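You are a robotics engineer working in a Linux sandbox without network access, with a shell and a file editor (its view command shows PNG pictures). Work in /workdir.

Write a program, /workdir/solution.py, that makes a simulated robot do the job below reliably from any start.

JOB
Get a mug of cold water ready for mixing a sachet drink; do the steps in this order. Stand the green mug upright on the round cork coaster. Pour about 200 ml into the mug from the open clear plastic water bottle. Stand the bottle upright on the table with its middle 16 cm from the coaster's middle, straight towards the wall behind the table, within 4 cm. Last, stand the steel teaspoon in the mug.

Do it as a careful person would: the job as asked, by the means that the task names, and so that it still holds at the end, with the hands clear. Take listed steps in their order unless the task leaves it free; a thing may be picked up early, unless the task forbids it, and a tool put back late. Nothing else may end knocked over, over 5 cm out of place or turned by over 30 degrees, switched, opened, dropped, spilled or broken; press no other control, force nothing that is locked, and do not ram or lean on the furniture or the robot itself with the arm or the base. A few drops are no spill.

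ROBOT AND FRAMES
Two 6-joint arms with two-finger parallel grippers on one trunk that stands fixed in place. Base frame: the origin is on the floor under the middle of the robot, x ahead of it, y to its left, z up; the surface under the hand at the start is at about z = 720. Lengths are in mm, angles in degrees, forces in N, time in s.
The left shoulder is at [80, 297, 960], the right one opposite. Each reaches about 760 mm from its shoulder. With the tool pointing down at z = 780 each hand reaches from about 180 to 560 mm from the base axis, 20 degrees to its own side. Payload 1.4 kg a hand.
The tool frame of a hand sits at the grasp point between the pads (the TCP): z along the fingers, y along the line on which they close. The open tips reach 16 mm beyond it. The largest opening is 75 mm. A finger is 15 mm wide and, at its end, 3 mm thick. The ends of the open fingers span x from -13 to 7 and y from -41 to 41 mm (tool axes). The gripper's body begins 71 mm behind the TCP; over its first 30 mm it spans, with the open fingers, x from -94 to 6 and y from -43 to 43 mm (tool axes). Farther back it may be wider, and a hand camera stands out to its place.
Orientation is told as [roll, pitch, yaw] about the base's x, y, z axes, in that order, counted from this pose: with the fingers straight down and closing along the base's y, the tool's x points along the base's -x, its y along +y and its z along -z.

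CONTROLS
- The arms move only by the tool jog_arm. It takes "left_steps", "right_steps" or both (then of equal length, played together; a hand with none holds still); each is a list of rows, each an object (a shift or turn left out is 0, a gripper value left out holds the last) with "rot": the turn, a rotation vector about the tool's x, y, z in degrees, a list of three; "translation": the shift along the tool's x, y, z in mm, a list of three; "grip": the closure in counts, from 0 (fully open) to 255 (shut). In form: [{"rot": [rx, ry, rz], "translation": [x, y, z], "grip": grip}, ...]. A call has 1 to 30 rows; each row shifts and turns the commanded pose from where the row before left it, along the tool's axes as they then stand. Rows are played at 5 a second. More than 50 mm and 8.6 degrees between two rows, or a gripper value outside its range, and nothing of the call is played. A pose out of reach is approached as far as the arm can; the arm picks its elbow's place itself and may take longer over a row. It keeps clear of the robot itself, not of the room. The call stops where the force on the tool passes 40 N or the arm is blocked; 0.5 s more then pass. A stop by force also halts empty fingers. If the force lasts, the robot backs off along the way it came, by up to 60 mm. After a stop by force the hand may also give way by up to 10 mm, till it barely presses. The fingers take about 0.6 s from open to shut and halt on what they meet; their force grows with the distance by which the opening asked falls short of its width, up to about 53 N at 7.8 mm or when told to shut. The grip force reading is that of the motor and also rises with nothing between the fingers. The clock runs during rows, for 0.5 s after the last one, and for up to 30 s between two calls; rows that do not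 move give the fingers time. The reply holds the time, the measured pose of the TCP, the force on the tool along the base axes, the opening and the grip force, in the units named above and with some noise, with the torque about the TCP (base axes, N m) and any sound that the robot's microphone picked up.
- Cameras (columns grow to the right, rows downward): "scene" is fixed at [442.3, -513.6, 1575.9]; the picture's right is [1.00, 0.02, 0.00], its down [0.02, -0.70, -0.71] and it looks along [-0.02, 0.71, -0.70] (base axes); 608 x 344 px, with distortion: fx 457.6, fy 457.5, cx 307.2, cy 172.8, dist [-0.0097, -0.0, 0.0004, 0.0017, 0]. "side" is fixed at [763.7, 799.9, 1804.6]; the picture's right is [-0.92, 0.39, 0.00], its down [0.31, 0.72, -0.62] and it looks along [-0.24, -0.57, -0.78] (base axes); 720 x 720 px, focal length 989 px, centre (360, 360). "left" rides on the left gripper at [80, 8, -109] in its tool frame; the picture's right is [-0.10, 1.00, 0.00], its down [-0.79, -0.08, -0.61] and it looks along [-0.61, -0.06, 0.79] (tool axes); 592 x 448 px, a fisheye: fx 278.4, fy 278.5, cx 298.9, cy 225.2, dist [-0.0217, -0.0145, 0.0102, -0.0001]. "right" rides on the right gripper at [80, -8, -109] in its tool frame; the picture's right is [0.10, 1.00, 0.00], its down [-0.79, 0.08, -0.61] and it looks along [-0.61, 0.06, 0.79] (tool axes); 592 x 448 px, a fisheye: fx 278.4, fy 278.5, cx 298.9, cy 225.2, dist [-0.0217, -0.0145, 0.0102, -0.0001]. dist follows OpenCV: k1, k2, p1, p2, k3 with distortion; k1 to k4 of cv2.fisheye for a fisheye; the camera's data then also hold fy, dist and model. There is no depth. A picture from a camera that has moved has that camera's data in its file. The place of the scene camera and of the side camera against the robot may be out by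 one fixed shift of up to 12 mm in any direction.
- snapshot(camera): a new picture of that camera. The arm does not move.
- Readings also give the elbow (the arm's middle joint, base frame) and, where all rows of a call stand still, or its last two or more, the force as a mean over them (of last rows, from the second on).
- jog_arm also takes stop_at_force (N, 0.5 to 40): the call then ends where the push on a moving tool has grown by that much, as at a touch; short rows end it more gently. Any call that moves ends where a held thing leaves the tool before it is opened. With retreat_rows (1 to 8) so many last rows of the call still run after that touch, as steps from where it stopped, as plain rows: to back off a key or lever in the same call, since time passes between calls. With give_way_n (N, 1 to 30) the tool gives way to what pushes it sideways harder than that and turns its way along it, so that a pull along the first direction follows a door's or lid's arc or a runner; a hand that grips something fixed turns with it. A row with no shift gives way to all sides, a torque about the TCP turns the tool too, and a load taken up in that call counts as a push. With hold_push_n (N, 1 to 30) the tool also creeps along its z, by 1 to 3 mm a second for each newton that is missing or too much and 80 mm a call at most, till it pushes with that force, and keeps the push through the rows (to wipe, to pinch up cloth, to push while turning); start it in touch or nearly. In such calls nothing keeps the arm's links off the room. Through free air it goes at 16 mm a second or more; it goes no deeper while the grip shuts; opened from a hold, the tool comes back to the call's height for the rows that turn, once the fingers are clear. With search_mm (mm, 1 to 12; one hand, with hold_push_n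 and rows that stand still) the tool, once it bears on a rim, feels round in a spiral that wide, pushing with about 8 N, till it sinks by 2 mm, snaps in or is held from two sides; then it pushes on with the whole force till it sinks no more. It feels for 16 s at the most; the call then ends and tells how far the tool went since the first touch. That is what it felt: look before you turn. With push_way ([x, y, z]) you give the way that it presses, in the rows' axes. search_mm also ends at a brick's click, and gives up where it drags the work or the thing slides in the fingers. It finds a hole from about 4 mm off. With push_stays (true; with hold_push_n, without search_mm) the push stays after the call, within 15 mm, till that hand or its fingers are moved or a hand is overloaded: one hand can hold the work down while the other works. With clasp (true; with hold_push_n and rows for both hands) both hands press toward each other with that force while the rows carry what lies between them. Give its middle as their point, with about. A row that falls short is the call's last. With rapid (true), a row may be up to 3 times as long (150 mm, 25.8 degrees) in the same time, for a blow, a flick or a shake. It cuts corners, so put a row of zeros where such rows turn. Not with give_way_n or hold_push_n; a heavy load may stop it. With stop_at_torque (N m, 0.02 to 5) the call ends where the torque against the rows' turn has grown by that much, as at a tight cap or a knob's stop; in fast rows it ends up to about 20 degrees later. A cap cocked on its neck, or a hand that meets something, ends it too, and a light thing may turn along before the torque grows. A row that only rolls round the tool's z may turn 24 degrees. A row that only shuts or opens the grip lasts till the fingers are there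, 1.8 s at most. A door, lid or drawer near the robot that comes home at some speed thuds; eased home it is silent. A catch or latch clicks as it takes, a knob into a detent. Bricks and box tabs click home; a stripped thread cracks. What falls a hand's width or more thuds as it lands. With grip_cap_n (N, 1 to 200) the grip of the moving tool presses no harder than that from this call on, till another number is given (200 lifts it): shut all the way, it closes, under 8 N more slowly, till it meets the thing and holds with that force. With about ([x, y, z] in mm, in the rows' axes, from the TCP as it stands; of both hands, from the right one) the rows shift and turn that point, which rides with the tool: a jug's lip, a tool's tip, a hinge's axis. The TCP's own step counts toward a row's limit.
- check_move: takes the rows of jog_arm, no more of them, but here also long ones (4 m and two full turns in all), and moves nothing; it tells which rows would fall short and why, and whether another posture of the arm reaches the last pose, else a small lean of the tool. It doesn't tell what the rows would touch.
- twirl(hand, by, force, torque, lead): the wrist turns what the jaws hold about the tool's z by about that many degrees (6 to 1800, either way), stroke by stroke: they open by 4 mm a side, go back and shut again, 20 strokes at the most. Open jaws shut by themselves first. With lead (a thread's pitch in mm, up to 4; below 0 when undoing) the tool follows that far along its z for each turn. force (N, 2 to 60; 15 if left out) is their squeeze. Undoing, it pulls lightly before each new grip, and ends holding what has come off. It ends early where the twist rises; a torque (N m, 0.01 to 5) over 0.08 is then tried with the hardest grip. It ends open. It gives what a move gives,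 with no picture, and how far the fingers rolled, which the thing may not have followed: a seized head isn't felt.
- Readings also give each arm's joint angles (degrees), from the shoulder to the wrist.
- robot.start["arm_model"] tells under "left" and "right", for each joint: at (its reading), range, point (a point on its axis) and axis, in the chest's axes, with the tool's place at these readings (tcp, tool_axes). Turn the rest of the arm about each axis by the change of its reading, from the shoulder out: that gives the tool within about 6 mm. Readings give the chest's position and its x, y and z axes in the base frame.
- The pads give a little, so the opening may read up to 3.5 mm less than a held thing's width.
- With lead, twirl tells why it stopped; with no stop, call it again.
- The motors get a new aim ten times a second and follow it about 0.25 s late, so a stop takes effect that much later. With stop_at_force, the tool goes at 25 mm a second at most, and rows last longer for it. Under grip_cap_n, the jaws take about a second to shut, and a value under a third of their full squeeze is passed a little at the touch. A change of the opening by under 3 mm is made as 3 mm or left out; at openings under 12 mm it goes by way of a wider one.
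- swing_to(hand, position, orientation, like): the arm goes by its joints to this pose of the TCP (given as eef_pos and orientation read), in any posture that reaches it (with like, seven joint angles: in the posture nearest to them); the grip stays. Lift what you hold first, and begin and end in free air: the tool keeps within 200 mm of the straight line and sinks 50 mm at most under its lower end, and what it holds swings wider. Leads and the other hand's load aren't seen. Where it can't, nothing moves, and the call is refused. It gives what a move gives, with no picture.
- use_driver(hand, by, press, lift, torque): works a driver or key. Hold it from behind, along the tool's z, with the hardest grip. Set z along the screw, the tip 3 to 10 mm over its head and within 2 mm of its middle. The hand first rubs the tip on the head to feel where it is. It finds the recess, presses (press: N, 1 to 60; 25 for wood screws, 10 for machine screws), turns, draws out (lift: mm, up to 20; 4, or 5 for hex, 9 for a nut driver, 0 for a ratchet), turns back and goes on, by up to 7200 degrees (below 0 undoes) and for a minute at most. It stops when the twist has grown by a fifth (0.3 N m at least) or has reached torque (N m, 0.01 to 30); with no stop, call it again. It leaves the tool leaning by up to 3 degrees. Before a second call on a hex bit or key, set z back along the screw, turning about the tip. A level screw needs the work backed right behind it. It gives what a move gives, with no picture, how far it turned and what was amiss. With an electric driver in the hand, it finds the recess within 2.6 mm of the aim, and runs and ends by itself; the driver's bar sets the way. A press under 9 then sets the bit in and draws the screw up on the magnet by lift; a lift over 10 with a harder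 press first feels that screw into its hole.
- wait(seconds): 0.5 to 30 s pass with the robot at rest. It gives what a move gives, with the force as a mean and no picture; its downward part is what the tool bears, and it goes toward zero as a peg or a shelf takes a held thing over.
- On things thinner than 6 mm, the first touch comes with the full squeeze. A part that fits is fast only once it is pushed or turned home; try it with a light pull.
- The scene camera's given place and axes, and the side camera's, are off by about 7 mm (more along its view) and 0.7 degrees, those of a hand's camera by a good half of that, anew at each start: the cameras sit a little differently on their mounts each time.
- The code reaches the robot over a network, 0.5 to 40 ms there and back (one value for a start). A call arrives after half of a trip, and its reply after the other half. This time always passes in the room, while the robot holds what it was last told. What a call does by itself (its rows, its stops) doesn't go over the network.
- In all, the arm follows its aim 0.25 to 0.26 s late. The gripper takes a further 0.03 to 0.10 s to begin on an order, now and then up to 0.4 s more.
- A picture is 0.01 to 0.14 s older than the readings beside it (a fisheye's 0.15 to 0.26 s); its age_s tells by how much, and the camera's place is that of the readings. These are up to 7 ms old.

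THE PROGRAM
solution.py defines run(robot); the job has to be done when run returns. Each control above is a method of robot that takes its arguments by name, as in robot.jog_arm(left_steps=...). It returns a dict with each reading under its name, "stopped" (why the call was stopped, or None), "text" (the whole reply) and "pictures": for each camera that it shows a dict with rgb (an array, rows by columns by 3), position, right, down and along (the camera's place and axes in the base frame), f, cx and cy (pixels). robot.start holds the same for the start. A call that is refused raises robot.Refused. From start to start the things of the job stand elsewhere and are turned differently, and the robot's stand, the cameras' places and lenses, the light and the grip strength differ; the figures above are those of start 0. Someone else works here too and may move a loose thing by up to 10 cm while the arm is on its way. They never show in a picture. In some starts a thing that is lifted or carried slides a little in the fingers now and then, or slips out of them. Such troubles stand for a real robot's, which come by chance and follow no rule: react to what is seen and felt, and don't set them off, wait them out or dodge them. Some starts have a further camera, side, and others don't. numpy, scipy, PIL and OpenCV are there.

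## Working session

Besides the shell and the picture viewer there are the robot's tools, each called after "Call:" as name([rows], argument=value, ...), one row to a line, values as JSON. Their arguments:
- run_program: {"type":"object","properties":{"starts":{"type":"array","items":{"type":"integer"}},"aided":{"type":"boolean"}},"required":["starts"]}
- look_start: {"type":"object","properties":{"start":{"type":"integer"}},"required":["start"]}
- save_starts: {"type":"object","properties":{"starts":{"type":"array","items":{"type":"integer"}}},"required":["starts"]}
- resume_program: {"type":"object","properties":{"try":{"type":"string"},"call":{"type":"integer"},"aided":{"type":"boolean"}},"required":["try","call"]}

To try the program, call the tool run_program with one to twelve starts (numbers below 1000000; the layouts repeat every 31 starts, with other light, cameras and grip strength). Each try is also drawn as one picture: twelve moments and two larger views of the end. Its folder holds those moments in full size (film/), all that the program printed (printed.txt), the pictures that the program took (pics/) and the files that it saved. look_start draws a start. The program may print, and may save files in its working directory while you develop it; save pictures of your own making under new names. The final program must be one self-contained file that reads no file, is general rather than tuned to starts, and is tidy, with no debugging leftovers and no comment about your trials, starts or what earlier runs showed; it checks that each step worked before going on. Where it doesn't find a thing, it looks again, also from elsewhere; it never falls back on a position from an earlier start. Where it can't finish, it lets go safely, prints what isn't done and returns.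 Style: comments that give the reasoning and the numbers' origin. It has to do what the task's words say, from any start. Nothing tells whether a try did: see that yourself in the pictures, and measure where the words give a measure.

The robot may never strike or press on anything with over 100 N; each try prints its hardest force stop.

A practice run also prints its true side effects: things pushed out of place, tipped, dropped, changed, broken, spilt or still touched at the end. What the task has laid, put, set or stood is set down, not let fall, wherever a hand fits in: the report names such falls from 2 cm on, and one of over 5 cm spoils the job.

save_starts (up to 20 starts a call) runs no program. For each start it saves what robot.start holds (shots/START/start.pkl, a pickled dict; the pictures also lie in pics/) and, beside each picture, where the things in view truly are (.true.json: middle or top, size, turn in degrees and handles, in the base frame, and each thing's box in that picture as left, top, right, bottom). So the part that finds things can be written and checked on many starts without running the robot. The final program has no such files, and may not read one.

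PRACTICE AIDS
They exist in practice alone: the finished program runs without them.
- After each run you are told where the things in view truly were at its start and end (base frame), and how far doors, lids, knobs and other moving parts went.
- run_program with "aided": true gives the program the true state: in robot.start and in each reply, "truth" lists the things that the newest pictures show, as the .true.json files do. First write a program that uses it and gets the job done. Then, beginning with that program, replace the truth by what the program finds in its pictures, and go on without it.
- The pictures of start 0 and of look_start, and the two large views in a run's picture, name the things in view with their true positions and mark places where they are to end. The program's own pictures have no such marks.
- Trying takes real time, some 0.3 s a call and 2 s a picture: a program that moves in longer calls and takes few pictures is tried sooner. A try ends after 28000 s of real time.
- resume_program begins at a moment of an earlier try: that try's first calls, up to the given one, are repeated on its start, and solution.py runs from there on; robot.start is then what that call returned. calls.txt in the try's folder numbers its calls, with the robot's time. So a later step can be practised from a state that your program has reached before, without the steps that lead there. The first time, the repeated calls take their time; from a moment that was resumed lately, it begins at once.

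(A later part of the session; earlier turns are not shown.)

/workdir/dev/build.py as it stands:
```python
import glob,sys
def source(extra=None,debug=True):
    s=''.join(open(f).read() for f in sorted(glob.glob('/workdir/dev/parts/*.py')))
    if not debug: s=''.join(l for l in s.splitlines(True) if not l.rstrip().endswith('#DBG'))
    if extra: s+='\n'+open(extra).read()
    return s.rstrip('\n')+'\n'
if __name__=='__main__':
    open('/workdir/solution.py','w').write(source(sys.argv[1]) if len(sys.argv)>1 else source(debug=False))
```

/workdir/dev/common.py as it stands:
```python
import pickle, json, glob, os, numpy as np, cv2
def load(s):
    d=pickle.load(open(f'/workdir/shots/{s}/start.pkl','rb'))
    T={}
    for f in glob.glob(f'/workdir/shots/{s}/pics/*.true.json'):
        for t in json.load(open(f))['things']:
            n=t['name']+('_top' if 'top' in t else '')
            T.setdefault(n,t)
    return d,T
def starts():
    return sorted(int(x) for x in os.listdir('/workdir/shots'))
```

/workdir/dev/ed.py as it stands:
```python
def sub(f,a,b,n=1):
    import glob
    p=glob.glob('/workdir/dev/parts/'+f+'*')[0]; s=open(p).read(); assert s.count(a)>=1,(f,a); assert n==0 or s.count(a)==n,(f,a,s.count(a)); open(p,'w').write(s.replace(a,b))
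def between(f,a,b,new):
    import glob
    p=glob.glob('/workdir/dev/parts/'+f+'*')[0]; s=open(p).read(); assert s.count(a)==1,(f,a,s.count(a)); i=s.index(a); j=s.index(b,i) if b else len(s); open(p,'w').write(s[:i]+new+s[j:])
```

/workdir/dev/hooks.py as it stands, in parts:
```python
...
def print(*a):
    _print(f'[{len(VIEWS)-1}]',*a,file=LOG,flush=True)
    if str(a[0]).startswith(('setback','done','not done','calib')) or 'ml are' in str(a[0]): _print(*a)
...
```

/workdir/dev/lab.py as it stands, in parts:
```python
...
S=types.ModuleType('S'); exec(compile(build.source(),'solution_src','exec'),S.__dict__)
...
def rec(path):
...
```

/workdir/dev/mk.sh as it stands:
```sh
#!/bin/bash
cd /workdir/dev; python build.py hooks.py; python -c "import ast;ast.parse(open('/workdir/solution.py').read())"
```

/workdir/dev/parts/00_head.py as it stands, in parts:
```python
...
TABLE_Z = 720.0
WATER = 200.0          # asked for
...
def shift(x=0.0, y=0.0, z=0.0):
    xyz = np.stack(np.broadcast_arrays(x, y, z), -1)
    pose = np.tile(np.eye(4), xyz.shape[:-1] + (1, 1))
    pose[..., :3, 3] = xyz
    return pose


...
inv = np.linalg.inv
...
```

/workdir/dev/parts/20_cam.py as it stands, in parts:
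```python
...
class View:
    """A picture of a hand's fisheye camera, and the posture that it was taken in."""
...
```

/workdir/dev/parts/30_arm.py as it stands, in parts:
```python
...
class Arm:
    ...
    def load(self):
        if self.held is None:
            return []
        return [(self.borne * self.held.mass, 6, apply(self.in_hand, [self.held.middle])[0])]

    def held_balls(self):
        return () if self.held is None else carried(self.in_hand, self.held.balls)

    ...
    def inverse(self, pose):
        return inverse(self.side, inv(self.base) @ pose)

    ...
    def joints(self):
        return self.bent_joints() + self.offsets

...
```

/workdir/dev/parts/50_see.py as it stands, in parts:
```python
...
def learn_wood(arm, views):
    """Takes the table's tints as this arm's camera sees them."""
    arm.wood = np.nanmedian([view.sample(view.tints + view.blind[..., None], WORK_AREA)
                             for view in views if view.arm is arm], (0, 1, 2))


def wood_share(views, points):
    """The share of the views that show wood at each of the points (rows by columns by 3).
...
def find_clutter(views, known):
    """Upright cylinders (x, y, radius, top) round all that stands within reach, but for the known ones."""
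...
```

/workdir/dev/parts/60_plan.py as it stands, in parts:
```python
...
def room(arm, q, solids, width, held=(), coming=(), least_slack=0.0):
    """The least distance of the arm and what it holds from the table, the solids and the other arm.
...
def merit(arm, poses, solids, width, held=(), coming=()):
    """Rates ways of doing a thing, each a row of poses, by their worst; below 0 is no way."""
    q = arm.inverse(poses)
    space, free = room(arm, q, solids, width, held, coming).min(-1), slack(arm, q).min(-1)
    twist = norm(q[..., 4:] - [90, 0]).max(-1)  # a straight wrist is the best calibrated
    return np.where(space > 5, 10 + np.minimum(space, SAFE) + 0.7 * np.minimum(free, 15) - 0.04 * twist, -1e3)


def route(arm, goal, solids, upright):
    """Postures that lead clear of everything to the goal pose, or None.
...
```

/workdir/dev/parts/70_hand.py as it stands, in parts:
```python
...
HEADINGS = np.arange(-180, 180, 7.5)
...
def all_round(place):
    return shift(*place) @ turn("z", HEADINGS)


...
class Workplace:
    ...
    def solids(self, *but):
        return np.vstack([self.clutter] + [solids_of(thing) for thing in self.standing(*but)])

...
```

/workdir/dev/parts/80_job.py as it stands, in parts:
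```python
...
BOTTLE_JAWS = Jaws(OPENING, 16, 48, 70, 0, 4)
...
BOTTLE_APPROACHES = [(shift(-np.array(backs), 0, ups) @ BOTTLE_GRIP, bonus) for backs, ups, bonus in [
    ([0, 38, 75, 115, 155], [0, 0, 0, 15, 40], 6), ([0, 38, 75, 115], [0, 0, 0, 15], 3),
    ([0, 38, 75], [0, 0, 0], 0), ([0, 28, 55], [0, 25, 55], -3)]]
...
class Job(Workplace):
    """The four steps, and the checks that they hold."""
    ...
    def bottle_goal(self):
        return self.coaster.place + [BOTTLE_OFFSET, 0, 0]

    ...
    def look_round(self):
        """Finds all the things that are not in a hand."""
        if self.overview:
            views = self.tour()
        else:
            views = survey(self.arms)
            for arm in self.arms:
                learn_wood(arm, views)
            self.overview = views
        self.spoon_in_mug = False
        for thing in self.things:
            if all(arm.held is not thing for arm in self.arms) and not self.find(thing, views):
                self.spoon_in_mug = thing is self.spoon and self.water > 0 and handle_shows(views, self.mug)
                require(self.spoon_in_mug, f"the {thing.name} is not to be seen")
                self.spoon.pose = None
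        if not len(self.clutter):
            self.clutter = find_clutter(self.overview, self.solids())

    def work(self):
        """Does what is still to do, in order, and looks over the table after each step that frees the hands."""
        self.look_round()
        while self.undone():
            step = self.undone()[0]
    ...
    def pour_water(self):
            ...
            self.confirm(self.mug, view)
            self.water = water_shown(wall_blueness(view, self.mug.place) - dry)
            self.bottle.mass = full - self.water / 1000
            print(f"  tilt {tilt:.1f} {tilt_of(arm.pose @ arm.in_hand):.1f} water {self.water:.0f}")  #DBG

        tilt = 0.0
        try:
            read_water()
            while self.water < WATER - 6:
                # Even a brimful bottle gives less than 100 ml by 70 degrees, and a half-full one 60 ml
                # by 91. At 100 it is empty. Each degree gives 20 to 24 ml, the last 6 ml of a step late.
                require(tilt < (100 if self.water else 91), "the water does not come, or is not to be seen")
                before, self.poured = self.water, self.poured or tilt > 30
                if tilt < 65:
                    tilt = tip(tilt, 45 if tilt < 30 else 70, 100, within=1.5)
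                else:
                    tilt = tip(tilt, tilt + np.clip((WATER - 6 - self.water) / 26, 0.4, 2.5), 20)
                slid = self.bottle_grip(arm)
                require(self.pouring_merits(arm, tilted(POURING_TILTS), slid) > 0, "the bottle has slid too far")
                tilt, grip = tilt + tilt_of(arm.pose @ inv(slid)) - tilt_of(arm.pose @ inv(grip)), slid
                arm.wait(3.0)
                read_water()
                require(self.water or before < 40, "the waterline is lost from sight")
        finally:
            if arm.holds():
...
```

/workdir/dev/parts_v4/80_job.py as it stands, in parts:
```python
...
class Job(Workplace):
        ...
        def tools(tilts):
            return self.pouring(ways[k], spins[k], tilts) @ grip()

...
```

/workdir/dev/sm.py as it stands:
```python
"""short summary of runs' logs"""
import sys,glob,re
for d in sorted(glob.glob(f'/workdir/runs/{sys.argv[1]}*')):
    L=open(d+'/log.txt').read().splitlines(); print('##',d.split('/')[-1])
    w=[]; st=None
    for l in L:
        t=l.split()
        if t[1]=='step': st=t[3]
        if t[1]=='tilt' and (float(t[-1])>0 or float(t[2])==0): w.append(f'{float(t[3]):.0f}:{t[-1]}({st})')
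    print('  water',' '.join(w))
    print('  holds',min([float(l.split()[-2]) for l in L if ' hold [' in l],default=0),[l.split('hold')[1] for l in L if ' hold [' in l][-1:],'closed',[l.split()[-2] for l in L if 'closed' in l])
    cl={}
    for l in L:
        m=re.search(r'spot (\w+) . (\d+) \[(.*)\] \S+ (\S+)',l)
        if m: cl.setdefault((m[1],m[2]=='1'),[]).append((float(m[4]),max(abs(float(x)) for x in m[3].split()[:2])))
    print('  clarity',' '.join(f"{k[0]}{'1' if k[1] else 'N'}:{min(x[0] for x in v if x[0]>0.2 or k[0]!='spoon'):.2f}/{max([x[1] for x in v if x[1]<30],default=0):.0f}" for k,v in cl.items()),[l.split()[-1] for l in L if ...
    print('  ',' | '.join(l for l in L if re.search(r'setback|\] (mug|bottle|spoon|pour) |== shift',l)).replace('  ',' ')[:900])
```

Call:
run_program(starts=[37,39,40,42], aided=true)

```text
start 37: the program ran to its end; ended at 530 s after 362 calls; force stops 0; side effects: none; picture: runs/025_start37/film.png
truly, at the start (base frame, mm): mug middle [588.0, -57.0, 767.0], turned -100.0 degrees; coaster top [422.0, -83.0, 726.0], turned -90.0 degrees; water bottle middle [462.0, -308.0, 826.0], turned -109.0 degrees; pale worktable top top [627.0, -340.0, 720.0], turned -90.0 degrees; teaspoon middle [379.0, 28.0, 727.0], turned 176.0 degrees; coaster middle [422.0, -83.0, 723.0], turned -90.0 degrees; lid middle [550.0, -250.0, 726.0], turned -90.0 degrees
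truly, at the end (base frame, mm): mug middle [421.0, -94.0, 773.0], turned -87.0 degrees; coaster top [422.0, -83.0, 726.0], turned -90.0 degrees; water bottle middle [583.0, -82.0, 826.0], turned -119.0 degrees; pale worktable top top [627.0, -340.0, 720.0], turned -90.0 degrees; teaspoon middle [441.0, -85.0, 797.0], turned 138.0 degrees
truly, parts that move: kettle switch turns from 0 (shut) to 14 (open) degrees: 0 at the start, 0 to 0 on the way, 0 at the end; kettle lid turns from 0 (shut) to 78 (open) degrees: -0 at the start, -0 to -0 on the way, -0 at the end
calibrated on 3116 matches, 0.28 px left over
185 ml are in the mug
done: the mug is 7 mm off the coaster's middle, the bottle 3 mm off its place

start 39: the program ran to its end; ended at 1441 s after 1079 calls; force stops 0; side effects: none; picture: runs/025_start39/film.png
truly, at the start (base frame, mm): mug middle [563.0, -100.0, 767.0], turned -17.0 degrees; coaster top [394.0, -90.0, 726.0], turned -90.0 degrees; water bottle middle [383.0, -228.0, 826.0], turned -66.0 degrees; pale worktable top top [577.0, -290.0, 720.0], turned -90.0 degrees; teaspoon middle [393.0, 280.0, 727.0], turned 79.0 degrees; coaster middle [394.0, -90.0, 723.0], turned -90.0 degrees; lid middle [500.0, -200.0, 726.0], turned -90.0 degrees
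truly, at the end (base frame, mm): mug middle [409.0, -88.0, 773.0], turned 15.0 degrees; coaster top [394.0, -90.0, 726.0], turned -90.0 degrees; water bottle middle [406.0, -220.0, 826.0], turned -64.0 degrees; pale worktable top top [577.0, -290.0, 720.0], turned -90.0 degrees; teaspoon middle [393.0, 280.0, 727.0], turned 79.0 degrees
truly, parts that move: kettle lid turns from 0 (shut) to 78 (open) degrees: -0 at the start, -0 to -0 on the way, -0 at the end; kettle switch turns from 0 (shut) to 14 (open) degrees: 0 at the start, 0 to 0 on the way, 0 at the end
calibrated on 2727 matches, 0.31 px left over
192 ml are in the mug
setback: no clear way for the right hand
setback: no clear way for the right hand
setback: no clear way for the right hand
setback: no clear way for the right hand
setback: no clear way for the right hand
setback: no clear way for the right hand
setback: no clear way for the right hand
setback: no clear way for the right hand
setback: no clear way for the right hand
setback: no clear way for the right hand
setback: no clear way for the right hand
setback: no clear way for the right hand
not done: stand bottle, stand spoon

start 40: the program ran to its end; ended at 533 s after 362 calls; force stops 0; side effects: none; picture: runs/025_start40/film.png
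truly, at the start (base frame, mm): mug middle [547.0, 58.0, 767.0], turned -148.0 degrees; coaster top [417.0, 222.0, 726.0], turned -90.0 degrees; water bottle middle [377.0, -35.0, 826.0], turned 83.0 degrees; pale worktable top top [628.0, -290.0, 720.0], turned -90.0 degrees; teaspoon middle [477.0, 401.0, 727.0], turned -22.0 degrees; lid middle [550.0, -200.0, 726.0], turned -90.0 degrees; coaster middle [417.0, 222.0, 723.0], turned -90.0 degrees; kettle base middle [730.0, -430.0, 732.0], turned -90.0 degrees; drink sachet middle [604.0, -599.0, 725.0], turned 82.0 degrees; tear strip middle [645.0, -605.0, 725.0], turned 82.0 degrees; kettle lid middle [830.0, -248.0, 926.0], turned to -0.0 degrees (shut 0.0, open 78.0); kettle switch middle [830.0, -354.0, 937.0], turned to 0.0 degrees (shut 0.0, open 14.0); electric kettle middle [830.0, -283.0, 829.0], turned -90.0 degrees
truly, at the end (base frame, mm): mug middle [405.0, 205.0, 773.0], turned -132.0 degrees; coaster top [417.0, 222.0, 726.0], turned -90.0 degrees; water bottle middle [581.0, 219.0, 826.0], turned -156.0 degrees; pale worktable top top [628.0, -290.0, 720.0], turned -90.0 degrees; teaspoon middle [414.0, 202.0, 794.0], turned 78.0 degrees; coaster middle [417.0, 222.0, 723.0], turned -90.0 degrees
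truly, parts that move: kettle lid turns from 0 (shut) to 78 (open) degrees: -0 at the start, -0 to -0 on the way, -0 at the end; kettle switch turns from 0 (shut) to 14 (open) degrees: 0 at the start, 0 to 0 on the way, 0 at the end
calibrated on 2870 matches, 0.34 px left over
198 ml are in the mug
done: the mug is 2 mm off the coaster's middle, the bottle 5 mm off its place

start 42: the program ran to its end; ended at 521 s after 346 calls; force stops 0; side effects: none; picture: runs/025_start42/film.png
truly, at the start (base frame, mm): mug middle [575.0, -32.0, 767.0], turned -42.0 degrees; coaster top [432.0, 29.0, 726.0], turned -90.0 degrees; water bottle middle [412.0, -121.0, 826.0], turned 127.0 degrees; pale worktable top top [627.0, -340.0, 720.0], turned -90.0 degrees; teaspoon middle [439.0, 156.0, 727.0], turned -28.0 degrees; coaster middle [432.0, 29.0, 723.0], turned -90.0 degrees; lid middle [550.0, -250.0, 726.0], turned -90.0 degrees
truly, at the end (base frame, mm): mug middle [447.0, 17.0, 773.0], turned -38.0 degrees; coaster top [432.0, 29.0, 726.0], turned -90.0 degrees; water bottle middle [592.0, 29.0, 826.0], turned 149.0 degrees; pale worktable top top [627.0, -340.0, 720.0], turned -90.0 degrees; teaspoon middle [426.0, 9.0, 796.0], turned 63.0 degrees
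truly, parts that move: kettle switch turns from 0 (shut) to 14 (open) degrees: 0 at the start, 0 to 0 on the way, 0 at the end; kettle lid turns from 0 (shut) to 78 (open) degrees: -0 at the start, -0 to -0 on the way, -0 at the end
calibrated on 2493 matches, 0.34 px left over
208 ml are in the mug
done: the mug is 3 mm off the coaster's middle, the bottle 3 mm off its place
```

```bash
cd /workdir/dev; python sm.py 025; sed -n '/ml are/,$p' ../runs/025_start39/log.txt | head -50 | cut -c1-120; cat dbg7.py
```

```text
## 025_start37
  water 0:0(0.023) 80:42(0.092) 81:87(0.094) 84:150(0.097) 86:192(0.1) 86:194(0.092) 0:185(0.095)
  holds 0.9 [' [ 3.9  1.1 -7.6 -2.2] 0.92 58.8'] closed ['7.0', '59.6', '7.0']
  clarity coasterN:0.28/2 mugN:0.59/6 bottleN:0.59/1 spoonN:0.78/13 mug1:0.50/4 coaster1:0.49/3 bottle1:0.45/4 spoon1:0.91/2 ['0.95']
   [21] mug right 51 1 [31. 57. 68. 18. 95. 7.] [-0.3 0.5 -0.8] | [30] bottle left 44 4 [ 60. 82. 38. -6. 103.  6.] [ 0.7 -0.7 -0.4] | [37] pour -90.0 45.0 28 | [68] spoon left 25 1 [32. 60. 75. 42. 83. 30.] [-0.  0.1 -1. ]
## 025_start39
  water 0:0(0.006) 82:15(0.046) 84:58(0.048) 87:121(0.048) 89:175(0.053) 90:194(0.065) 2:192(0.063)
  holds 0.96 [' [-0.1  0.1 -0.1 -0. ] 0.99 58.9'] closed ['6.8', '58.9', '58.6', '58.0', '59.5', '58.5', '59.5']
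  clarity coasterN:0.25/2 mugN:0.50/4 bottleN:0.52/2 spoonN:0.80/1 mug1:0.52/3 coaster1:0.41/0 bottle1:0.46/4 []
   [21] mug right 53 1 [28. 48. 79. 28. 89. -2.] [ 0.3 0.3 -0.9] | [30] bottle right 41 2 [-11. 23. 154. -35. 29. -48.] [ 0.5 0.8 -0.4] | [35] pour 105.0 -45.0 34 | [61] setback: no clear way for the right hand | [65] setback: no clear way for the right hand | [88] bottle right 41 2 [-10. 23. 154. -36. 30. -47.] [ 0.5 0.8 -0.4] | [93] setback: no clear way for the right hand | [105] setback: no clear way for the right hand | [128] bottle right 38 2 [-11. 24. 146. -16. 26. -62.] [ 0.4 0.9 -0.4] | [133] setback: no clear way for the right hand | [145] setback: no clear way for the right hand | [168] bottle right 34 3 [ -7. 25. 159. -54. 37. -34.] [ 0.6 0.7 -0.4] | [174] setback: no clear way for the right hand | [186] setback: no clear way for the right hand | [209] bottle right 41 2 [ -9. 24. 152. -37. 31. -45.] [ 0.5 0.8 -0.4] | [214] setback: no clear way for the right hand | [226] setback
## 025_start40
  water 0:0(0.008) 82:21(0.044) 85:69(0.074) 87:125(0.083) 90:183(0.079) 90:200(0.082) 0:198(0.074)
  holds 0.87 [' [ 0.3 -0.3  0.3 -0. ] 0.91 59.2'] closed ['6.5', '59.2', '6.8']
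  clarity coasterN:0.35/2 mugN:0.61/7 bottleN:0.53/3 spoonN:0.21/1 mug1:0.47/5 coaster1:0.45/2 bottle1:0.48/2 spoon1:0.77/2 ['0.66']
   [21] mug left 52 1 [21. 57. 62. 35. 90. -1.] [-0.2 0.3 -0.9] | [30] bottle left 44 3 [ 39. 36. 137. -58. 64. -12.] [ 0.4 -0.9 -0.4] | [36] pour -90.0 30.0 27 | [69] spoon left 34 1 [-20. 37. 118.  3. 72. -39.] [ 0.5 0. -0.9]
## 025_start42
  water 0:0(0.008) 83:35(0.065) 86:92(0.067) 88:140(0.065) 90:169(0.06) 92:212(0.075) 0:208(0.074)
  holds 0.92 [' [ 0.6 -0.4 -0.2  0.5] 0.92 59.1'] closed ['6.8', '59.3', '6.2']
  clarity coasterN:0.36/1 mugN:0.52/7 bottleN:0.46/2 spoonN:0.27/2 mug1:0.49/4 coaster1:0.51/0 bottle1:0.53/4 spoon1:0.64/3 ['0.94']
   [21] mug left 52 1 [29. 58. 66. 19. 90. -1.] [ 0.6 0.1 -0.8] | [30] bottle right 48 4 [ 10. 32. 147. -56. 45. -25.] [ 0.5 0.8 -0.4] | [37] pour 90.0 -30.0 34 | [70] spoon left 35 1 [ 19. 32. 136. -21. 85. -8.] [ 0.6 -0. -0.8]
[60] 192 ml are in the mug
[60] == stand_bottle 384 64
[61]   hold [ 0.   0.   0.3 -0.2] 0.97 58.3
[61] setback: no clear way for the right hand
[61] == sort_out 390 65
[61] == look_round 390 65
[64]   spot coaster l 3 [-0.5  1.   0. ] 0 0.25
[64]   spot mug l 3 [ 0.  0. -1.] 14 0.55
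[64]   spot spoon l 3 [-0.5  0.1  0. ] 80 0.81
[64] == stand_bottle 406 66
[65]   hold [ 0.   0.1  0.3 -0.2] 0.97 58.3
[65] setback: no clear way for the right hand
[65] == sort_out 408 67
[66]   hold [ 0.   0.1  0.3 -0.2] 0.97 58.3
[66]   down [ 2.5  2.7 -0.3] [-1.5 -1.7  5.6]
[66]   down [4.2 4.5 0.6] [-0.7  1.3 -2.4]
[66] == look_round 433 68
[88]   spot coaster l 22 [ 0.5 -1.5  0. ] 0 0.34
[88]   spot mug l 22 [-1.   1.3  0. ] 16 0.54
[88]   spot bottle l 22 [-2.5  1.  -1. ] 0 0.54
[88]   spot spoon l 22 [-0.2  1.   0. ] 79 0.8
[88] == stand_bottle 523 75
[88] bottle right 41 2 [-10.  23. 154. -36.  30. -47.] [ 0.5  0.8 -0.4]
[89]   spot bottle r 1 [ 3.  -1.5 -0.5] 0 0.48
[90]   spot bottle r 1 [0.  3.5 1. ] 0 0.52
[91]   spot bottle r 1 [0.  0.5 0. ] 0 0.54
[91]   at grasp [-1.2 -1.1  0.5] [ 0.6 -0.5  1.7]
[91]   closed 58.6 13.9
[91]   in grip [ 0.5  0.8 -0.8]
[93]   hold [0. 0. 0. 0.] 0.99 58.5
[93] setback: no clear way for the right hand
[93] == sort_out 570 77
[93] == look_round 570 77
[104]   spot coaster l 11 [-0.5  1.5  0. ] 0 0.29
[104]   spot mug l 11 [ 0.3 -1.5  0. ] 15 0.62
[104]   spot spoon l 11 [-0.1 -0.5  0. ] 79 0.84
[104] == stand_bottle 614 81
[105]   hold [ 0. -0.  0. -0.] 0.99 58.5
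[105] setback: no clear way for the right hand
[105] == sort_out 618 81
[106]   hold [-0.  0.  0. -0.] 0.99 58.5
[106]   down [6.6 2.5 0.3] [-1.7 -0.6  5.4]
[106]   down [8.2 3.8 0.8] [ 0.9 -2.2  2.7]
[106] == look_round 636 82
[128]   spot coaster l 22 [ 0.5 -1.   0. ] 0 0.34
[128]   spot mug l 22 [-0.2  1.   0. ] 17 0.51
[128]   spot bottle l 22 [ 1.  -0.5 -0.5] 0 0.54
[128]   spot spoon l 22 [-0.5  0.1  0. ] 80 0.81
[128] == stand_bottle 727 91
[128] bottle right 38 2 [-11.  24. 146. -16.  26. -62.] [ 0.4  0.9 -0.4]
import mock,sys,numpy as np,build,types
src=build.source()
old=build.source
def new(extra=None,debug=True):
    s=old(extra,debug)
    return s.replace('''        raise Trouble(f"no clear way for the {arm.name} hand")''','''        import sys; print("NOWAY",len(goals),sys._getframe(1).f_code.co_name,arm.joints,[ (arm.inverse(g),room(arm,arm.inverse(g)[None],self.solids(),arm.width,arm.held_balls())) for g in goals[:3]]); raise SystemExit''')
build.source=new
mock.trial(int(sys.argv[1]),None,verbose=True)
```

View /workdir/runs/025_start39/film.png

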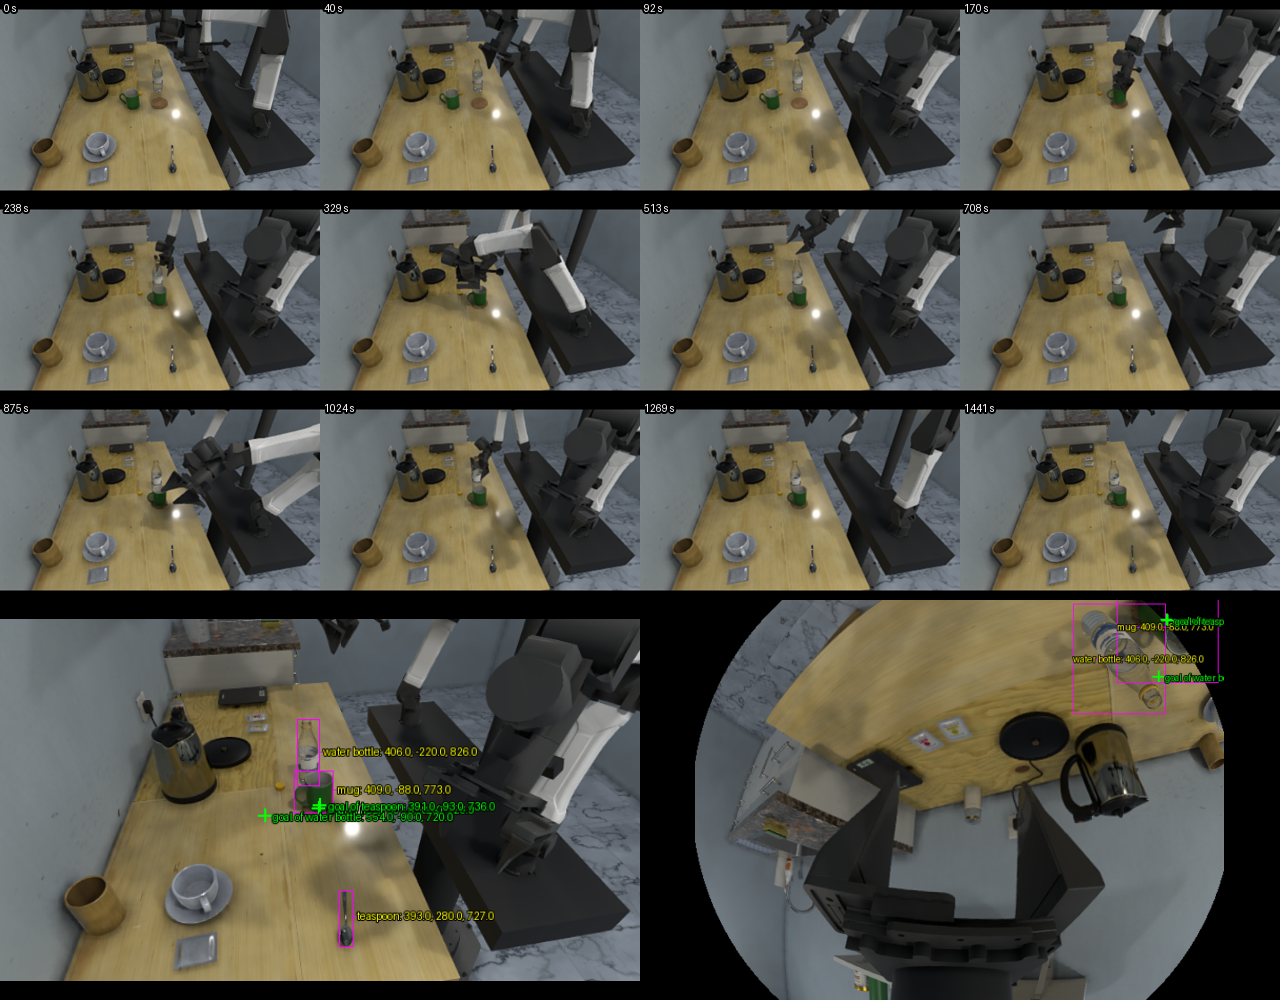

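```bash
cd /workdir/dev; cat > rp.py <<'EOF'
"""rebuilds the job as it stood at a view"""
from lab import *
def state(r,i):
    D=pickle.load(open(f'/workdir/runs/{r}/rec.pkl','rb'))
    class R: start=D['start']
    job=S.Job(R); e=D['views'][i]
    for a in job.arms:
        a.__dict__.update(D['arms'][a.name])
    V=[]
    for v in D['views'][:22]:
        a=job.arms[v['name']=='right']; a.bent_joints=lambda v=v:v['joints']; a.reply={a.name+'_grip_width':v['width']}; V.append(S.View(a,v['pic'])); del a.bent_joints
    job.overview=V
    for a in job.arms: S.learn_wood(a,V)
    for t in job.things: t.pose=D['views'][22]['things'][t.name]
    job.clutter=S.find_clutter(V,job.solids())
    for t in job.things: t.pose=e['things'][t.name]
    rep=[l[2] for l in D['log'] if 'clock' in l[2] and l[2]['clock']<=e['clock']][-1]
    for a in job.arms:
        a.reply=rep; c=[c for c in D['calls'] if c['name']==a.name and c['clock']<=e['clock']][-1]; a.in_hand=c['in_hand']; a.held={t.name:t for t in job.things}.get(c['held'])
    return D,job
EOF
cat > d1.py <<'EOF'
from rp import *
D,job=state('025_start39',61); arm=job.arms[1]; print(job.clutter.round()); arm.jaws=BOTTLE_JAWS; st=BOTTLE_APPROACHES[-1][0]; arm.retreat=inv(st[0])@st[2]
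for k,(st,b) in enumerate(BOTTLE_APPROACHES):
    arm.retreat=inv(st[0])@st[2]
    poses=all_round(job.bottle_goal()); tools=poses@inv(arm.in_hand); above=shift(z=22)@tools; solids=job.solids()
    a=merit(arm,np.stack([tools,tools@arm.retreat],1),solids,75); b=merit(arm,above[:,None],solids,arm.width,arm.held_balls())
    print(k,[(h,round(x),round(y)) for h,x,y in zip(HEADINGS.tolist(),a,b) if max(x,y)>0])
for j in np.flatnonzero(b>0): print(HEADINGS[j],arm.inverse(above[j]).round(),route(arm,above[j],solids,True) is not None)
print(arm.joints,room(arm,arm.joints[None],solids,arm.width,arm.held_balls()))
EOF
python d1.py
```

```text
[[ 685. -430.  108.  800.]
 [ 780. -255.   93.  975.]
 [ 710.  180.   80.  807.]
 [ 885. -335.   55.  862.]
 [ 695.  305.   43.  755.]
 [ 885.  190.   33.  755.]
 [ 575. -600.   28.  752.]
 [ 815. -495.   26.  734.]
 [ 885. -470.   26.  774.]
 [ 535. -585.   24.  739.]
 [ 820. -350.   24.  767.]
 [ 495. -200.   22.  745.]
 [ 585. -130.   22.  762.]
 [ 850. -460.   22.  762.]
 [ 775. -355.   19.  754.]
 [ 775.  240.   18.  750.]]
0 [(22.5, 27, -1000), (30.0, 38, -1000)]
1 [(22.5, 27, -1000), (30.0, 38, -1000)]
2 [(22.5, 27, -1000), (30.0, 38, -1000)]
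3 [(-105.0, 24, -1000), (-97.5, 27, -1000), (-90.0, 29, -1000), (-30.0, 30, -1000), (22.5, 27, -1000), (30.0, 39, -1000)]
[ -1.43  19.79 149.38 -35.89  35.83 -35.3 ] [22.08]
```

```bash
cd /workdir/dev; for s in 42 37; do grep -E "tilt|hold|spot mug . 1" ../runs/025_start$s/log.txt | tail -22 | head -20| cut -c1-70 | paste - - - ; done; cat v19.py
```

```text
[51]   spot mug l 1 [0. 0. 0.] -39 0.49	[51]   tilt 79.9 80.6 water 0	[52]   hold [ 0.2 -0.2 -0.5  0.2] 0.92 59.3
[53]   spot mug l 1 [-0.1  0.7  0. ] -39 0.49	[53]   tilt 82.4 83.2 water 35	[54]   hold [ 0.2 -0.2 -0.5  0.2] 0.92 59.1
[55]   spot mug l 1 [ 1.2 -0.8  0. ] -39 0.5	[55]   tilt 84.9 86.1 water 92	[56]   hold [ 0.3 -0.2 -0.5  0.2] 0.92 59.1
[57]   spot mug l 1 [-0.8  0.6  0. ] -39 0.49	[57]   tilt 87.4 88.4 water 140	[58]   hold [ 0.3 -0.2 -0.5  0.2] 0.92 59.1
[59]   spot mug l 1 [-0.3 -0.4  0. ] -39 0.49	[59]   tilt 89.5 90.1 water 169	[60]   hold [ 0.4 -0.3 -0.3  0.3] 0.92 59.1
[61]   spot mug l 1 [0. 0. 0.] -39 0.49	[61]   tilt 90.6 91.7 water 212	[62]   spot mug l 1 [0.3 0.4 0. ] -39 0.49
[62]   tilt 0.0 0.2 water 208	[63]   hold [ 0.5 -0.3 -0.1  0.4] 0.96 59.1	
[49]   spot mug r 1 [-0.   0.5  0. ] -86 0.5	[49]   tilt 77.5 77.4 water 0	[50]   hold [ 0.1  0.6 -1.9  0.3] 0.92 59.2
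[51]   spot mug r 1 [0.5 0.  0. ] -85 0.53	[51]   tilt 79.6 79.5 water 42	[52]   hold [-0.   0.6 -2.1  0.3] 0.92 59.2
[53]   spot mug r 1 [ 0.  -0.5  0. ] -86 0.54	[53]   tilt 82.0 81.4 water 87	[54]   hold [-0.   0.6 -2.1  0.3] 0.92 58.8
[55]   spot mug r 1 [0.5 0.6 0. ] -85 0.54	[55]   tilt 84.4 84.1 water 150	[56]   hold [ 0.   0.6 -2.2  0.3] 0.93 58.8
[57]   spot mug r 1 [ 0.6 -0.4  0. ] -85 0.53	[57]   tilt 86.1 85.6 water 192	[58]   hold [ 0.   0.6 -2.3  0.3] 0.93 58.8
[59]   spot mug r 1 [-0.5 -0.   0. ] -85 0.54	[59]   tilt 86.4 85.6 water 194	[60]   spot mug r 1 [-0.5 -0.   0. ] -86 0.55
[60]   tilt 0.0 0.4 water 185	[61]   hold [ 3.9  1.1 -7.6 -2.2] 0.91 58.8	
from lab import *
import sys
for r in sys.argv[1:]:
  D,arms,V=rec(r); print(r)
  for i,v in enumerate(V):
    e=v.extra
    if e['held']: n,p=e['held'],v.tool@e['in_hand']
    elif e.get('other') and e['other'][0]: n,p=e['other']
    else: continue
    nn={'bottle':'water bottle','spoon':'teaspoon'}.get(n,n)
    # truth of this picture is in the log
    t=v.truth.get(nn)
    if t is None or n!='bottle': continue
    c=apply(p,[[0,0,106.5]])[0]
    print(i,v.arm.name[0],round(v.clock),'model tilt %.1f'%np.degrees(np.arccos(p[2,2])),'true',t['tilt'],'centre off',np.array(t['centre'])-c, 'own' if e['held'] else '')
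```

```bash
cd /workdir/dev; cat > d2.py <<'EOF'
from rp import *
r=sys.argv[1]; D,job=state(r,22); C=job.clutter; print(r)
def views(idx):
    V=[]
    for i in idx:
        v=D['views'][i]; a=job.arms[v['name']=='right']; a.bent_joints=lambda v=v:v['joints']; a.reply={a.name+'_grip_width':v['width']}; V.append(S.View(a,v['pic']))
    return V
import itertools
G=[[i for i,_ in g] for k,g in itertools.groupby(enumerate(D['views']),lambda x:x[1]['tag']) if k=='look_round'][:3]
pts=np.column_stack([C[:,:2],0*C[:,0]+720])[None]
sh=np.array([wood_share(views(g),pts)[0] for g in G]).T
T=tr(D['start']['truth']) if 'truth' in D['start'] else {}
for c,s in zip(C,sh):
    if c[0]<720 and abs(c[1])<520 or s.max()>0.6 and c[2]>35: print('  ',c.round(),s)
EOF
for r in 025_start39 025_start37 025_start40 025_start42 024_start16 024_start24 024_start28; do python d2.py $r; done
```

```text
025_start39
   [ 685. -430.  108.  800.] [0. 0. 0.]
   [710. 180.  80. 807.] [0. 0. 0.]
   [695. 305.  43. 755.] [0. 0. 0.]
   [ 495. -200.   22.  745.] [0.17 0.17 0.11]
   [ 585. -130.   22.  762.] [1. 1. 1.]
025_start37
   [ 550. -255.   23.  741.] [0.01 0.   0.06]
025_start40
   [ 550. -205.   23.  744.] [0. 0. 0.]
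025_start42
   [ 545. -255.   22.  745.] [0.33 0.   0.  ]
024_start16
   [ 545. -150.   22.  748.] [0. 0. 0.]
024_start24
   [ 545. -205.   22.  745.] [0. 0. 0.]
024_start28
   [ 545. -250.   22.  743.] [0.17 0.   0.  ]
```

```bash
cd /workdir/dev; python - <<'EOF'
from ed import *
sub('80','''            self.clutter = find_clutter(self.overview, self.solids())
''','''            self.clutter = find_clutter(self.overview, self.solids())
        # A small patch may be bare table that was hidden behind a thing which has gone since.
        x, y, radius, _ = self.clutter.T
        bare = wood_share(views, np.dstack(np.broadcast_arrays(x, y, TABLE_Z)))[0] > 0.7
        self.clutter = self.clutter[~bare | (radius > 40)]
''')
sub('80','''        if not len(self.clutter):
''','''        if not len(self.clutter):
''')
sub('80','while self.water < WATER - 6:','while self.water < WATER - 4:')
sub('80','''                # by 91. At 100 it is empty. Each degree gives 20 to 24 ml, the last 6 ml of a step late.
''','''                # by 91. At 100 it is empty. Each degree gives 20 to 27 ml, but a step may go half
                # a degree too far and its last 6 ml come late, so it aims at two thirds of the rest.
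''')
sub('80','np.clip((WATER - 6 - self.water) / 26, 0.4, 2.5)','np.clip((WATER - 6 - self.water) / 35, 0.3, 2.5)')
EOF
sed -n '/def look_round/,/def work/p' parts/80_job.py
```

```text
    def look_round(self):
        """Finds all the things that are not in a hand."""
        if self.overview:
            views = self.tour()
        else:
            views = survey(self.arms)
            for arm in self.arms:
                learn_wood(arm, views)
            self.overview = views
        self.spoon_in_mug = False
        for thing in self.things:
            if all(arm.held is not thing for arm in self.arms) and not self.find(thing, views):
                self.spoon_in_mug = thing is self.spoon and self.water > 0 and handle_shows(views, self.mug)
                require(self.spoon_in_mug, f"the {thing.name} is not to be seen")
                self.spoon.pose = None
        if not len(self.clutter):
            self.clutter = find_clutter(self.overview, self.solids())
        # A small patch may be bare table that was hidden behind a thing which has gone since.
        x, y, radius, _ = self.clutter.T
        bare = wood_share(views, np.dstack(np.broadcast_arrays(x, y, TABLE_Z)))[0] > 0.7
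        self.clutter = self.clutter[~bare | (radius > 40)]

    def work(self):
```

```bash
cd /workdir/dev; python - <<'EOF'
from ed import *
between('80','        if not len(self.clutter):','    def work(self)','''        if len(self.clutter):
            # A small patch may be bare table that was hidden behind a thing which has gone since.
            x, y, radius, _ = self.clutter.T
            bare = wood_share(views, np.dstack([x, y, 0 * x + TABLE_Z]))[0] > 0.7
            self.clutter = self.clutter[~bare | (radius > 40)]
        else:
            self.clutter = find_clutter(self.overview, self.solids())

''')
EOF
./mk.sh; python mock.py "[8]" None
```

```text
8 ok  (0, 199, 0, 9) t 360 pics 80 cpu 10  {} []
```

Call:
run_program(starts=[45,46,49,50], aided=true)

```text
start 45: the program ran to its end; ended at 1634 s after 1176 calls; force stops 0; side effects: none; picture: runs/026_start45/film.png
truly, at the start (base frame, mm): mug middle [621.0, -18.0, 767.0], turned 111.0 degrees; coaster top [352.0, 50.0, 726.0], turned -90.0 degrees; water bottle middle [388.0, -136.0, 826.0], turned -10.0 degrees; pale worktable top top [627.0, -290.0, 720.0], turned -90.0 degrees; teaspoon middle [555.0, 265.0, 727.0], turned -124.0 degrees; coaster middle [352.0, 50.0, 723.0], turned -90.0 degrees; lid middle [550.0, -200.0, 726.0], turned -90.0 degrees
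truly, at the end (base frame, mm): mug middle [354.0, 73.0, 773.0], turned 101.0 degrees; coaster top [352.0, 50.0, 726.0], turned -90.0 degrees; water bottle middle [516.0, 53.0, 826.0], turned -22.0 degrees; pale worktable top top [627.0, -290.0, 720.0], turned -90.0 degrees; teaspoon middle [381.0, 43.0, 800.0], turned -180.0 degrees
truly, parts that move: kettle switch turns from 0 (shut) to 14 (open) degrees: 0 at the start, 0 to 0 on the way, 0 at the end; kettle lid turns from 0 (shut) to 78 (open) degrees: -0 at the start, -0 to -0 on the way, -0 at the end
calibrated on 3659 matches, 0.30 px left over
setback: the right hand has lost its hold
setback: the bottle's label is not to be made out
setback: the bottle's label is not to be made out
198 ml are in the mug
setback: the left hand has lost its hold
setback: the spoon is not to be seen
setback: the spoon is not to be seen
setback: the spoon is not to be seen
setback: the spoon is not to be seen
setback: the spoon is not to be seen
setback: the spoon is not to be seen
setback: the spoon is not to be seen
setback: the spoon is not to be seen
not done: stand spoon

start 46: the program ran to its end; ended at 849 s after 605 calls; force stops 1, the hardest at 40 N; side effects: none; picture: runs/026_start46/film.png
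truly, at the start (base frame, mm): mug middle [600.0, 179.0, 767.0], turned 167.0 degrees; coaster top [444.0, 215.0, 726.0], turned -90.0 degrees; water bottle middle [457.0, 68.0, 826.0], turned 96.0 degrees; pale worktable top top [628.0, -290.0, 720.0], turned -90.0 degrees; teaspoon middle [423.0, 315.0, 727.0], turned 17.0 degrees; lid middle [550.0, -200.0, 726.0], turned -90.0 degrees; coaster middle [444.0, 215.0, 723.0], turned -90.0 degrees; kettle base middle [730.0, -430.0, 732.0], turned -90.0 degrees; drink sachet middle [604.0, -599.0, 725.0], turned 82.0 degrees; tear strip middle [645.0, -605.0, 725.0], turned 82.0 degrees; kettle lid middle [830.0, -248.0, 926.0], turned to -0.0 degrees (shut 0.0, open 78.0); kettle switch middle [830.0, -354.0, 937.0], turned to 0.0 degrees (shut 0.0, open 14.0); electric kettle middle [830.0, -283.0, 829.0], turned -90.0 degrees
truly, at the end (base frame, mm): mug middle [423.0, 214.0, 773.0], turned 169.0 degrees; coaster top [444.0, 215.0, 726.0], turned -90.0 degrees; water bottle middle [601.0, 212.0, 826.0], turned 93.0 degrees; pale worktable top top [628.0, -290.0, 720.0], turned -90.0 degrees; teaspoon middle [441.0, 189.0, 798.0], turned 119.0 degrees; coaster middle [444.0, 215.0, 723.0], turned -90.0 degrees
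truly, parts that move: kettle lid turns from 0 (shut) to 78 (open) degrees: -0 at the start, -0 to -0 on the way, -0 at the end; kettle switch turns from 0 (shut) to 14 (open) degrees: 0 at the start, 0 to 0 on the way, 0 at the end
calibrated on 2192 matches, 0.39 px left over
196 ml are in the mug
setback: no clear way for the right hand
setback: no clear way for the right hand
setback: the left arm was stopped: stopped in row 1 (left hand): the force on the tool passed its limit at 40 N (the readings are from after the stop); the commanded pose is now the measured one
done: the mug is 4 mm off the coaster's middle, the bottle 8 mm off its place

start 49: the program ran to its end; ended at 835 s after 563 calls; force stops 0; side effects: none; picture: runs/026_start49/film.png
truly, at the start (base frame, mm): mug middle [716.0, -11.0, 767.0], turned -49.0 degrees; coaster top [449.0, 71.0, 726.0], turned -90.0 degrees; water bottle middle [461.0, -55.0, 826.0], turned -148.0 degrees; pale worktable top top [578.0, -240.0, 720.0], turned -90.0 degrees; teaspoon middle [512.0, 201.0, 727.0], turned 9.0 degrees; lid middle [500.0, -150.0, 726.0], turned -90.0 degrees; drink sachet middle [554.0, -549.0, 725.0], turned 82.0 degrees; kettle base middle [680.0, -380.0, 732.0], turned -90.0 degrees; tear strip middle [595.0, -555.0, 725.0], turned 82.0 degrees; coaster middle [449.0, 71.0, 723.0], turned -90.0 degrees; kettle switch middle [780.0, -304.0, 937.0], turned to 0.0 degrees (shut 0.0, open 14.0); kettle lid middle [780.0, -198.0, 926.0], turned to -0.0 degrees (shut 0.0, open 78.0); electric kettle middle [780.0, -233.0, 829.0], turned -90.0 degrees; drink sachet middle [559.0, -641.0, 725.0], turned 96.0 degrees; tear strip middle [600.0, -636.0, 725.0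], turned 96.0 degrees
truly, at the end (base frame, mm): mug middle [463.0, 55.0, 773.0], turned -43.0 degrees; coaster top [449.0, 71.0, 726.0], turned -90.0 degrees; water bottle middle [605.0, 72.0, 826.0], turned -113.0 degrees; pale worktable top top [578.0, -240.0, 720.0], turned -90.0 degrees; teaspoon middle [445.0, 47.0, 796.0], turned 69.0 degrees
truly, parts that move: kettle switch turns from 0 (shut) to 14 (open) degrees: 0 at the start, 0 to 0 on the way, 0 at the end; kettle lid turns from 0 (shut) to 78 (open) degrees: -0 at the start, -0 to -0 on the way, -0 at the end
calibrated on 2279 matches, 0.36 px left over
0 ml are in the mug
setback: 'pour water' has not worked out
setback: the waterline is lost from sight
setback: the waterline is lost from sight
206 ml are in the mug
done: the mug is 4 mm off the coaster's middle, the bottle 4 mm off its place

start 50: the program ran to its end; ended at 544 s after 385 calls; force stops 0; side effects: none; picture: runs/026_start50/film.png
truly, at the start (base frame, mm): mug middle [558.0, -31.0, 767.0], turned -33.0 degrees; coaster top [419.0, 62.0, 726.0], turned -90.0 degrees; water bottle middle [401.0, -112.0, 826.0], turned -63.0 degrees; pale worktable top top [628.0, -340.0, 720.0], turned -90.0 degrees; teaspoon middle [597.0, 358.0, 727.0], turned 8.0 degrees; lid middle [550.0, -250.0, 726.0], turned -90.0 degrees; coaster middle [419.0, 62.0, 723.0], turned -90.0 degrees; kettle base middle [730.0, -480.0, 732.0], turned -90.0 degrees; kettle lid middle [830.0, -298.0, 926.0], turned to -0.0 degrees (shut 0.0, open 78.0); drink sachet middle [604.0, -649.0, 725.0], turned 82.0 degrees; electric kettle middle [830.0, -333.0, 829.0], turned -90.0 degrees; kettle switch middle [830.0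, -404.0, 937.0], turned to 0.0 degrees (shut 0.0, open 14.0)
truly, at the end (base frame, mm): mug middle [428.0, 54.0, 773.0], turned -34.0 degrees; coaster top [419.0, 62.0, 726.0], turned -90.0 degrees; water bottle middle [579.0, 61.0, 826.0], turned -60.0 degrees; pale worktable top top [628.0, -340.0, 720.0], turned -90.0 degrees; teaspoon middle [407.0, 48.0, 794.0], turned 63.0 degrees
truly, parts that move: kettle lid turns from 0 (shut) to 78 (open) degrees: -0 at the start, -0 to -0 on the way, -0 at the end; kettle switch turns from 0 (shut) to 14 (open) degrees: 0 at the start, 0 to 0 on the way, 0 at the end
calibrated on 3936 matches, 0.33 px left over
198 ml are in the mug
done: the mug is 5 mm off the coaster's middle, the bottle 1 mm off its place
```

```bash
cd /workdir/dev; python sm.py 026
```

```text
## 026_start45
  water 7:0(0.007) 0:0(0.01) 83:58(0.053) 85:131(0.054) 87:165(0.076) 88:185(0.084) 88:190(0.082) 89:206(0.105) 2:198(0.097)
  holds 0.14 [' [ 6.3  2.3 -1.5 -0.5] 0.94 56.9'] closed ['6.5', '7.0', '57.7', '56.9', '7.3', '1.6', '6.8']
  clarity coasterN:0.23/4 mugN:0.39/16 bottleN:0.49/6 spoonN:0.24/2 mug1:0.47/7 coaster1:0.40/2 bottle1:0.31/4 spoon1:0.85/3 ['0.09', '0.08', '0.05', '0.04', '0.06', '0.06', '0.07', '0.06']
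   [21] mug right 50 1 [20. 61. 66. 4. 82. -7.] [ 0.1 -0.8 -0.6] | [23] setback: the right hand has lost its hold | [29] mug right 50 1 [19. 64. 61. 6. 82. -7.] [ 0.3 -0.7 -0.6] | [38] bottle right 46 4 [ 9. 31. 152. -58. 44. -26.] [ 0.5 0.8 -0.4] | [45] pour 105.0 -45.0 34 | [48] setback: the bottle's label is not to be made out | [52] setback: the bottle's label is not to be made out | [75] bottle right 43 3 [ 11. 31. 152. -60. 46. -24.] [ 0.5 0.8 -0.4] | [81] pour 135.0 -45.0 34 | [116] spoon left 24 1 [-5. 70. 53. 51. 85. 52.] [-0.  0.1 -1. ] | [118] setback: the left hand has lost its hold | [124] == shift_spoon 798 102 | [124] spoon left 33 1 [ 0. 68. 54. 49. 106. 63.] [-0.3 0. -1. ] | [132] setback: the spoon is not to be seen | [138] setback: the spoon is not to be seen | [160] spoon left 32 1 [ 21. 65. 69. 45. 110. -92.] [ 0.3 -0. -0.9] | [185] setback: the spoon is not to be seen 
## 026_start46
  water 0:0(0.009) 84:33(0.04) 88:106(0.042) 90:150(0.064) 90:171(0.049) 91:187(0.067) 92:192(0.066) 92:198(0.074) 0:196(0.069)
  holds 0.89 [' [ 0.3 -0.3  1.   0.3] 0.9 57.1'] closed ['6.0', '58.6', '57.9', '5.9']
  clarity coasterN:0.29/2 mugN:0.53/5 bottleN:0.43/6 spoonN:0.57/22 mug1:0.53/5 coaster1:0.40/3 bottle1:0.46/4 spoon1:0.39/3 ['0.5']
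   [21] mug left 43 1 [ 9. 62. 54. 39. 91. 2.] [-0.4 -0. -0.9] | [30] bottle right 43 4 [ 38. 43. 120. -49. 70. -9.] [ 0.5 0.8 -0.4] | [37] pour 120.0 -45.0 34 | [69] setback: no clear way for the right hand | [72] setback: no clear way for the right hand | [95] bottle right 43 4 [ 39. 43. 119. -48. 71. -8.] [ 0.5 0.8 -0.4] | [125] spoon left 26 1 [ -2. 27. 149. -31. 92. 17.] [ 0.6 -0.1 -0.8] | [127] setback: the left arm was stopped: stopped in row 1 (left hand): the force on the tool passed its limit at 40 N (the readings are from after the stop); the commanded pose is now the measured one | [133] spoon left 28 1 [ -0. 28. 146. -27. 91.  2.] [ 0.6 -0. -0.8]
## 026_start49
  water 0:0(0.007) 73:262(0.032) 5:0(0.007) 0:0(0.024) 45:152(0.033) 0:0(0.023) 45:154(0.033) 1:0(0.018) 82:81(0.063) 84:123(0.072) 86:165(0.097) 87:192(0.065) 88:204(0.073) 1:206(0.078)
  holds 0.82 [' [ 2.3  1.9 -1.9  9. ] 0.82 57.0'] closed ['6.6', '59.8', '58.8', '7.0']
  clarity coasterN:0.35/2 mugN:0.54/21 bottleN:0.57/4 spoonN:0.80/8 mug1:0.48/6 coaster1:0.50/2 bottle1:0.57/3 spoon1:0.75/2 ['0.96']
   [21] mug left 43 1 [24. 79. 38. 1. 98. 4.] [ 0.7 0.5 -0.5] | [30] bottle right 40 2 [ 30. 40. 134. -60. 90.  0.] [ 0.8 0.5 -0.4] | [35] pour 0.0 45.0 35 | [44] setback: 'pour water' has not worked out | [47] pour 0.0 45.0 35 | [53] setback: the waterline is lost from sight | [60] bottle right 40 2 [ 30. 40. 133. -60. 90.  0.] [ 0.8 0.5 -0.4] | [65] pour 0.0 45.0 35 | [71] setback: the waterline is lost from sight | [82] pour 90.0 -45.0 33 | [115] spoon left 35 1 [ 17. 43. 109.  2. 102. 24.] [ 0.5 0. -0.9]
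## 026_start50
  water 0:0(0.006) 82:29(0.033) 84:69(0.054) 87:131(0.056) 89:169(0.054) 90:187(0.064) 90:194(0.063) 90:208(0.065) 0:198(0.063)
  holds 0.89 [' [-0.3  1.  -0.4 -4.8] 0.89 56.1'] closed ['6.0', '57.4', '7.4']
  clarity coasterN:0.34/4 mugN:0.56/3 bottleN:0.51/1 spoonN:0.28/3 mug1:0.46/4 coaster1:0.44/4 bottle1:0.39/3 spoon1:0.64/8 ['0.87']
   [21] mug left 52 1 [ 38. 59. 59. 39. 84. -14.] [ 0.4 -0.1 -0.9] | [30] bottle right 47 4 [ 12. 32. 146. -51. 40. -29.] [ 0.4 0.9 -0.4] | [37] pour 90.0 -30.0 33 | [74] spoon left 36 1 [ -6. 45. 106. -4. 92.  2.] [ 0.6 -0. -0.8]
```

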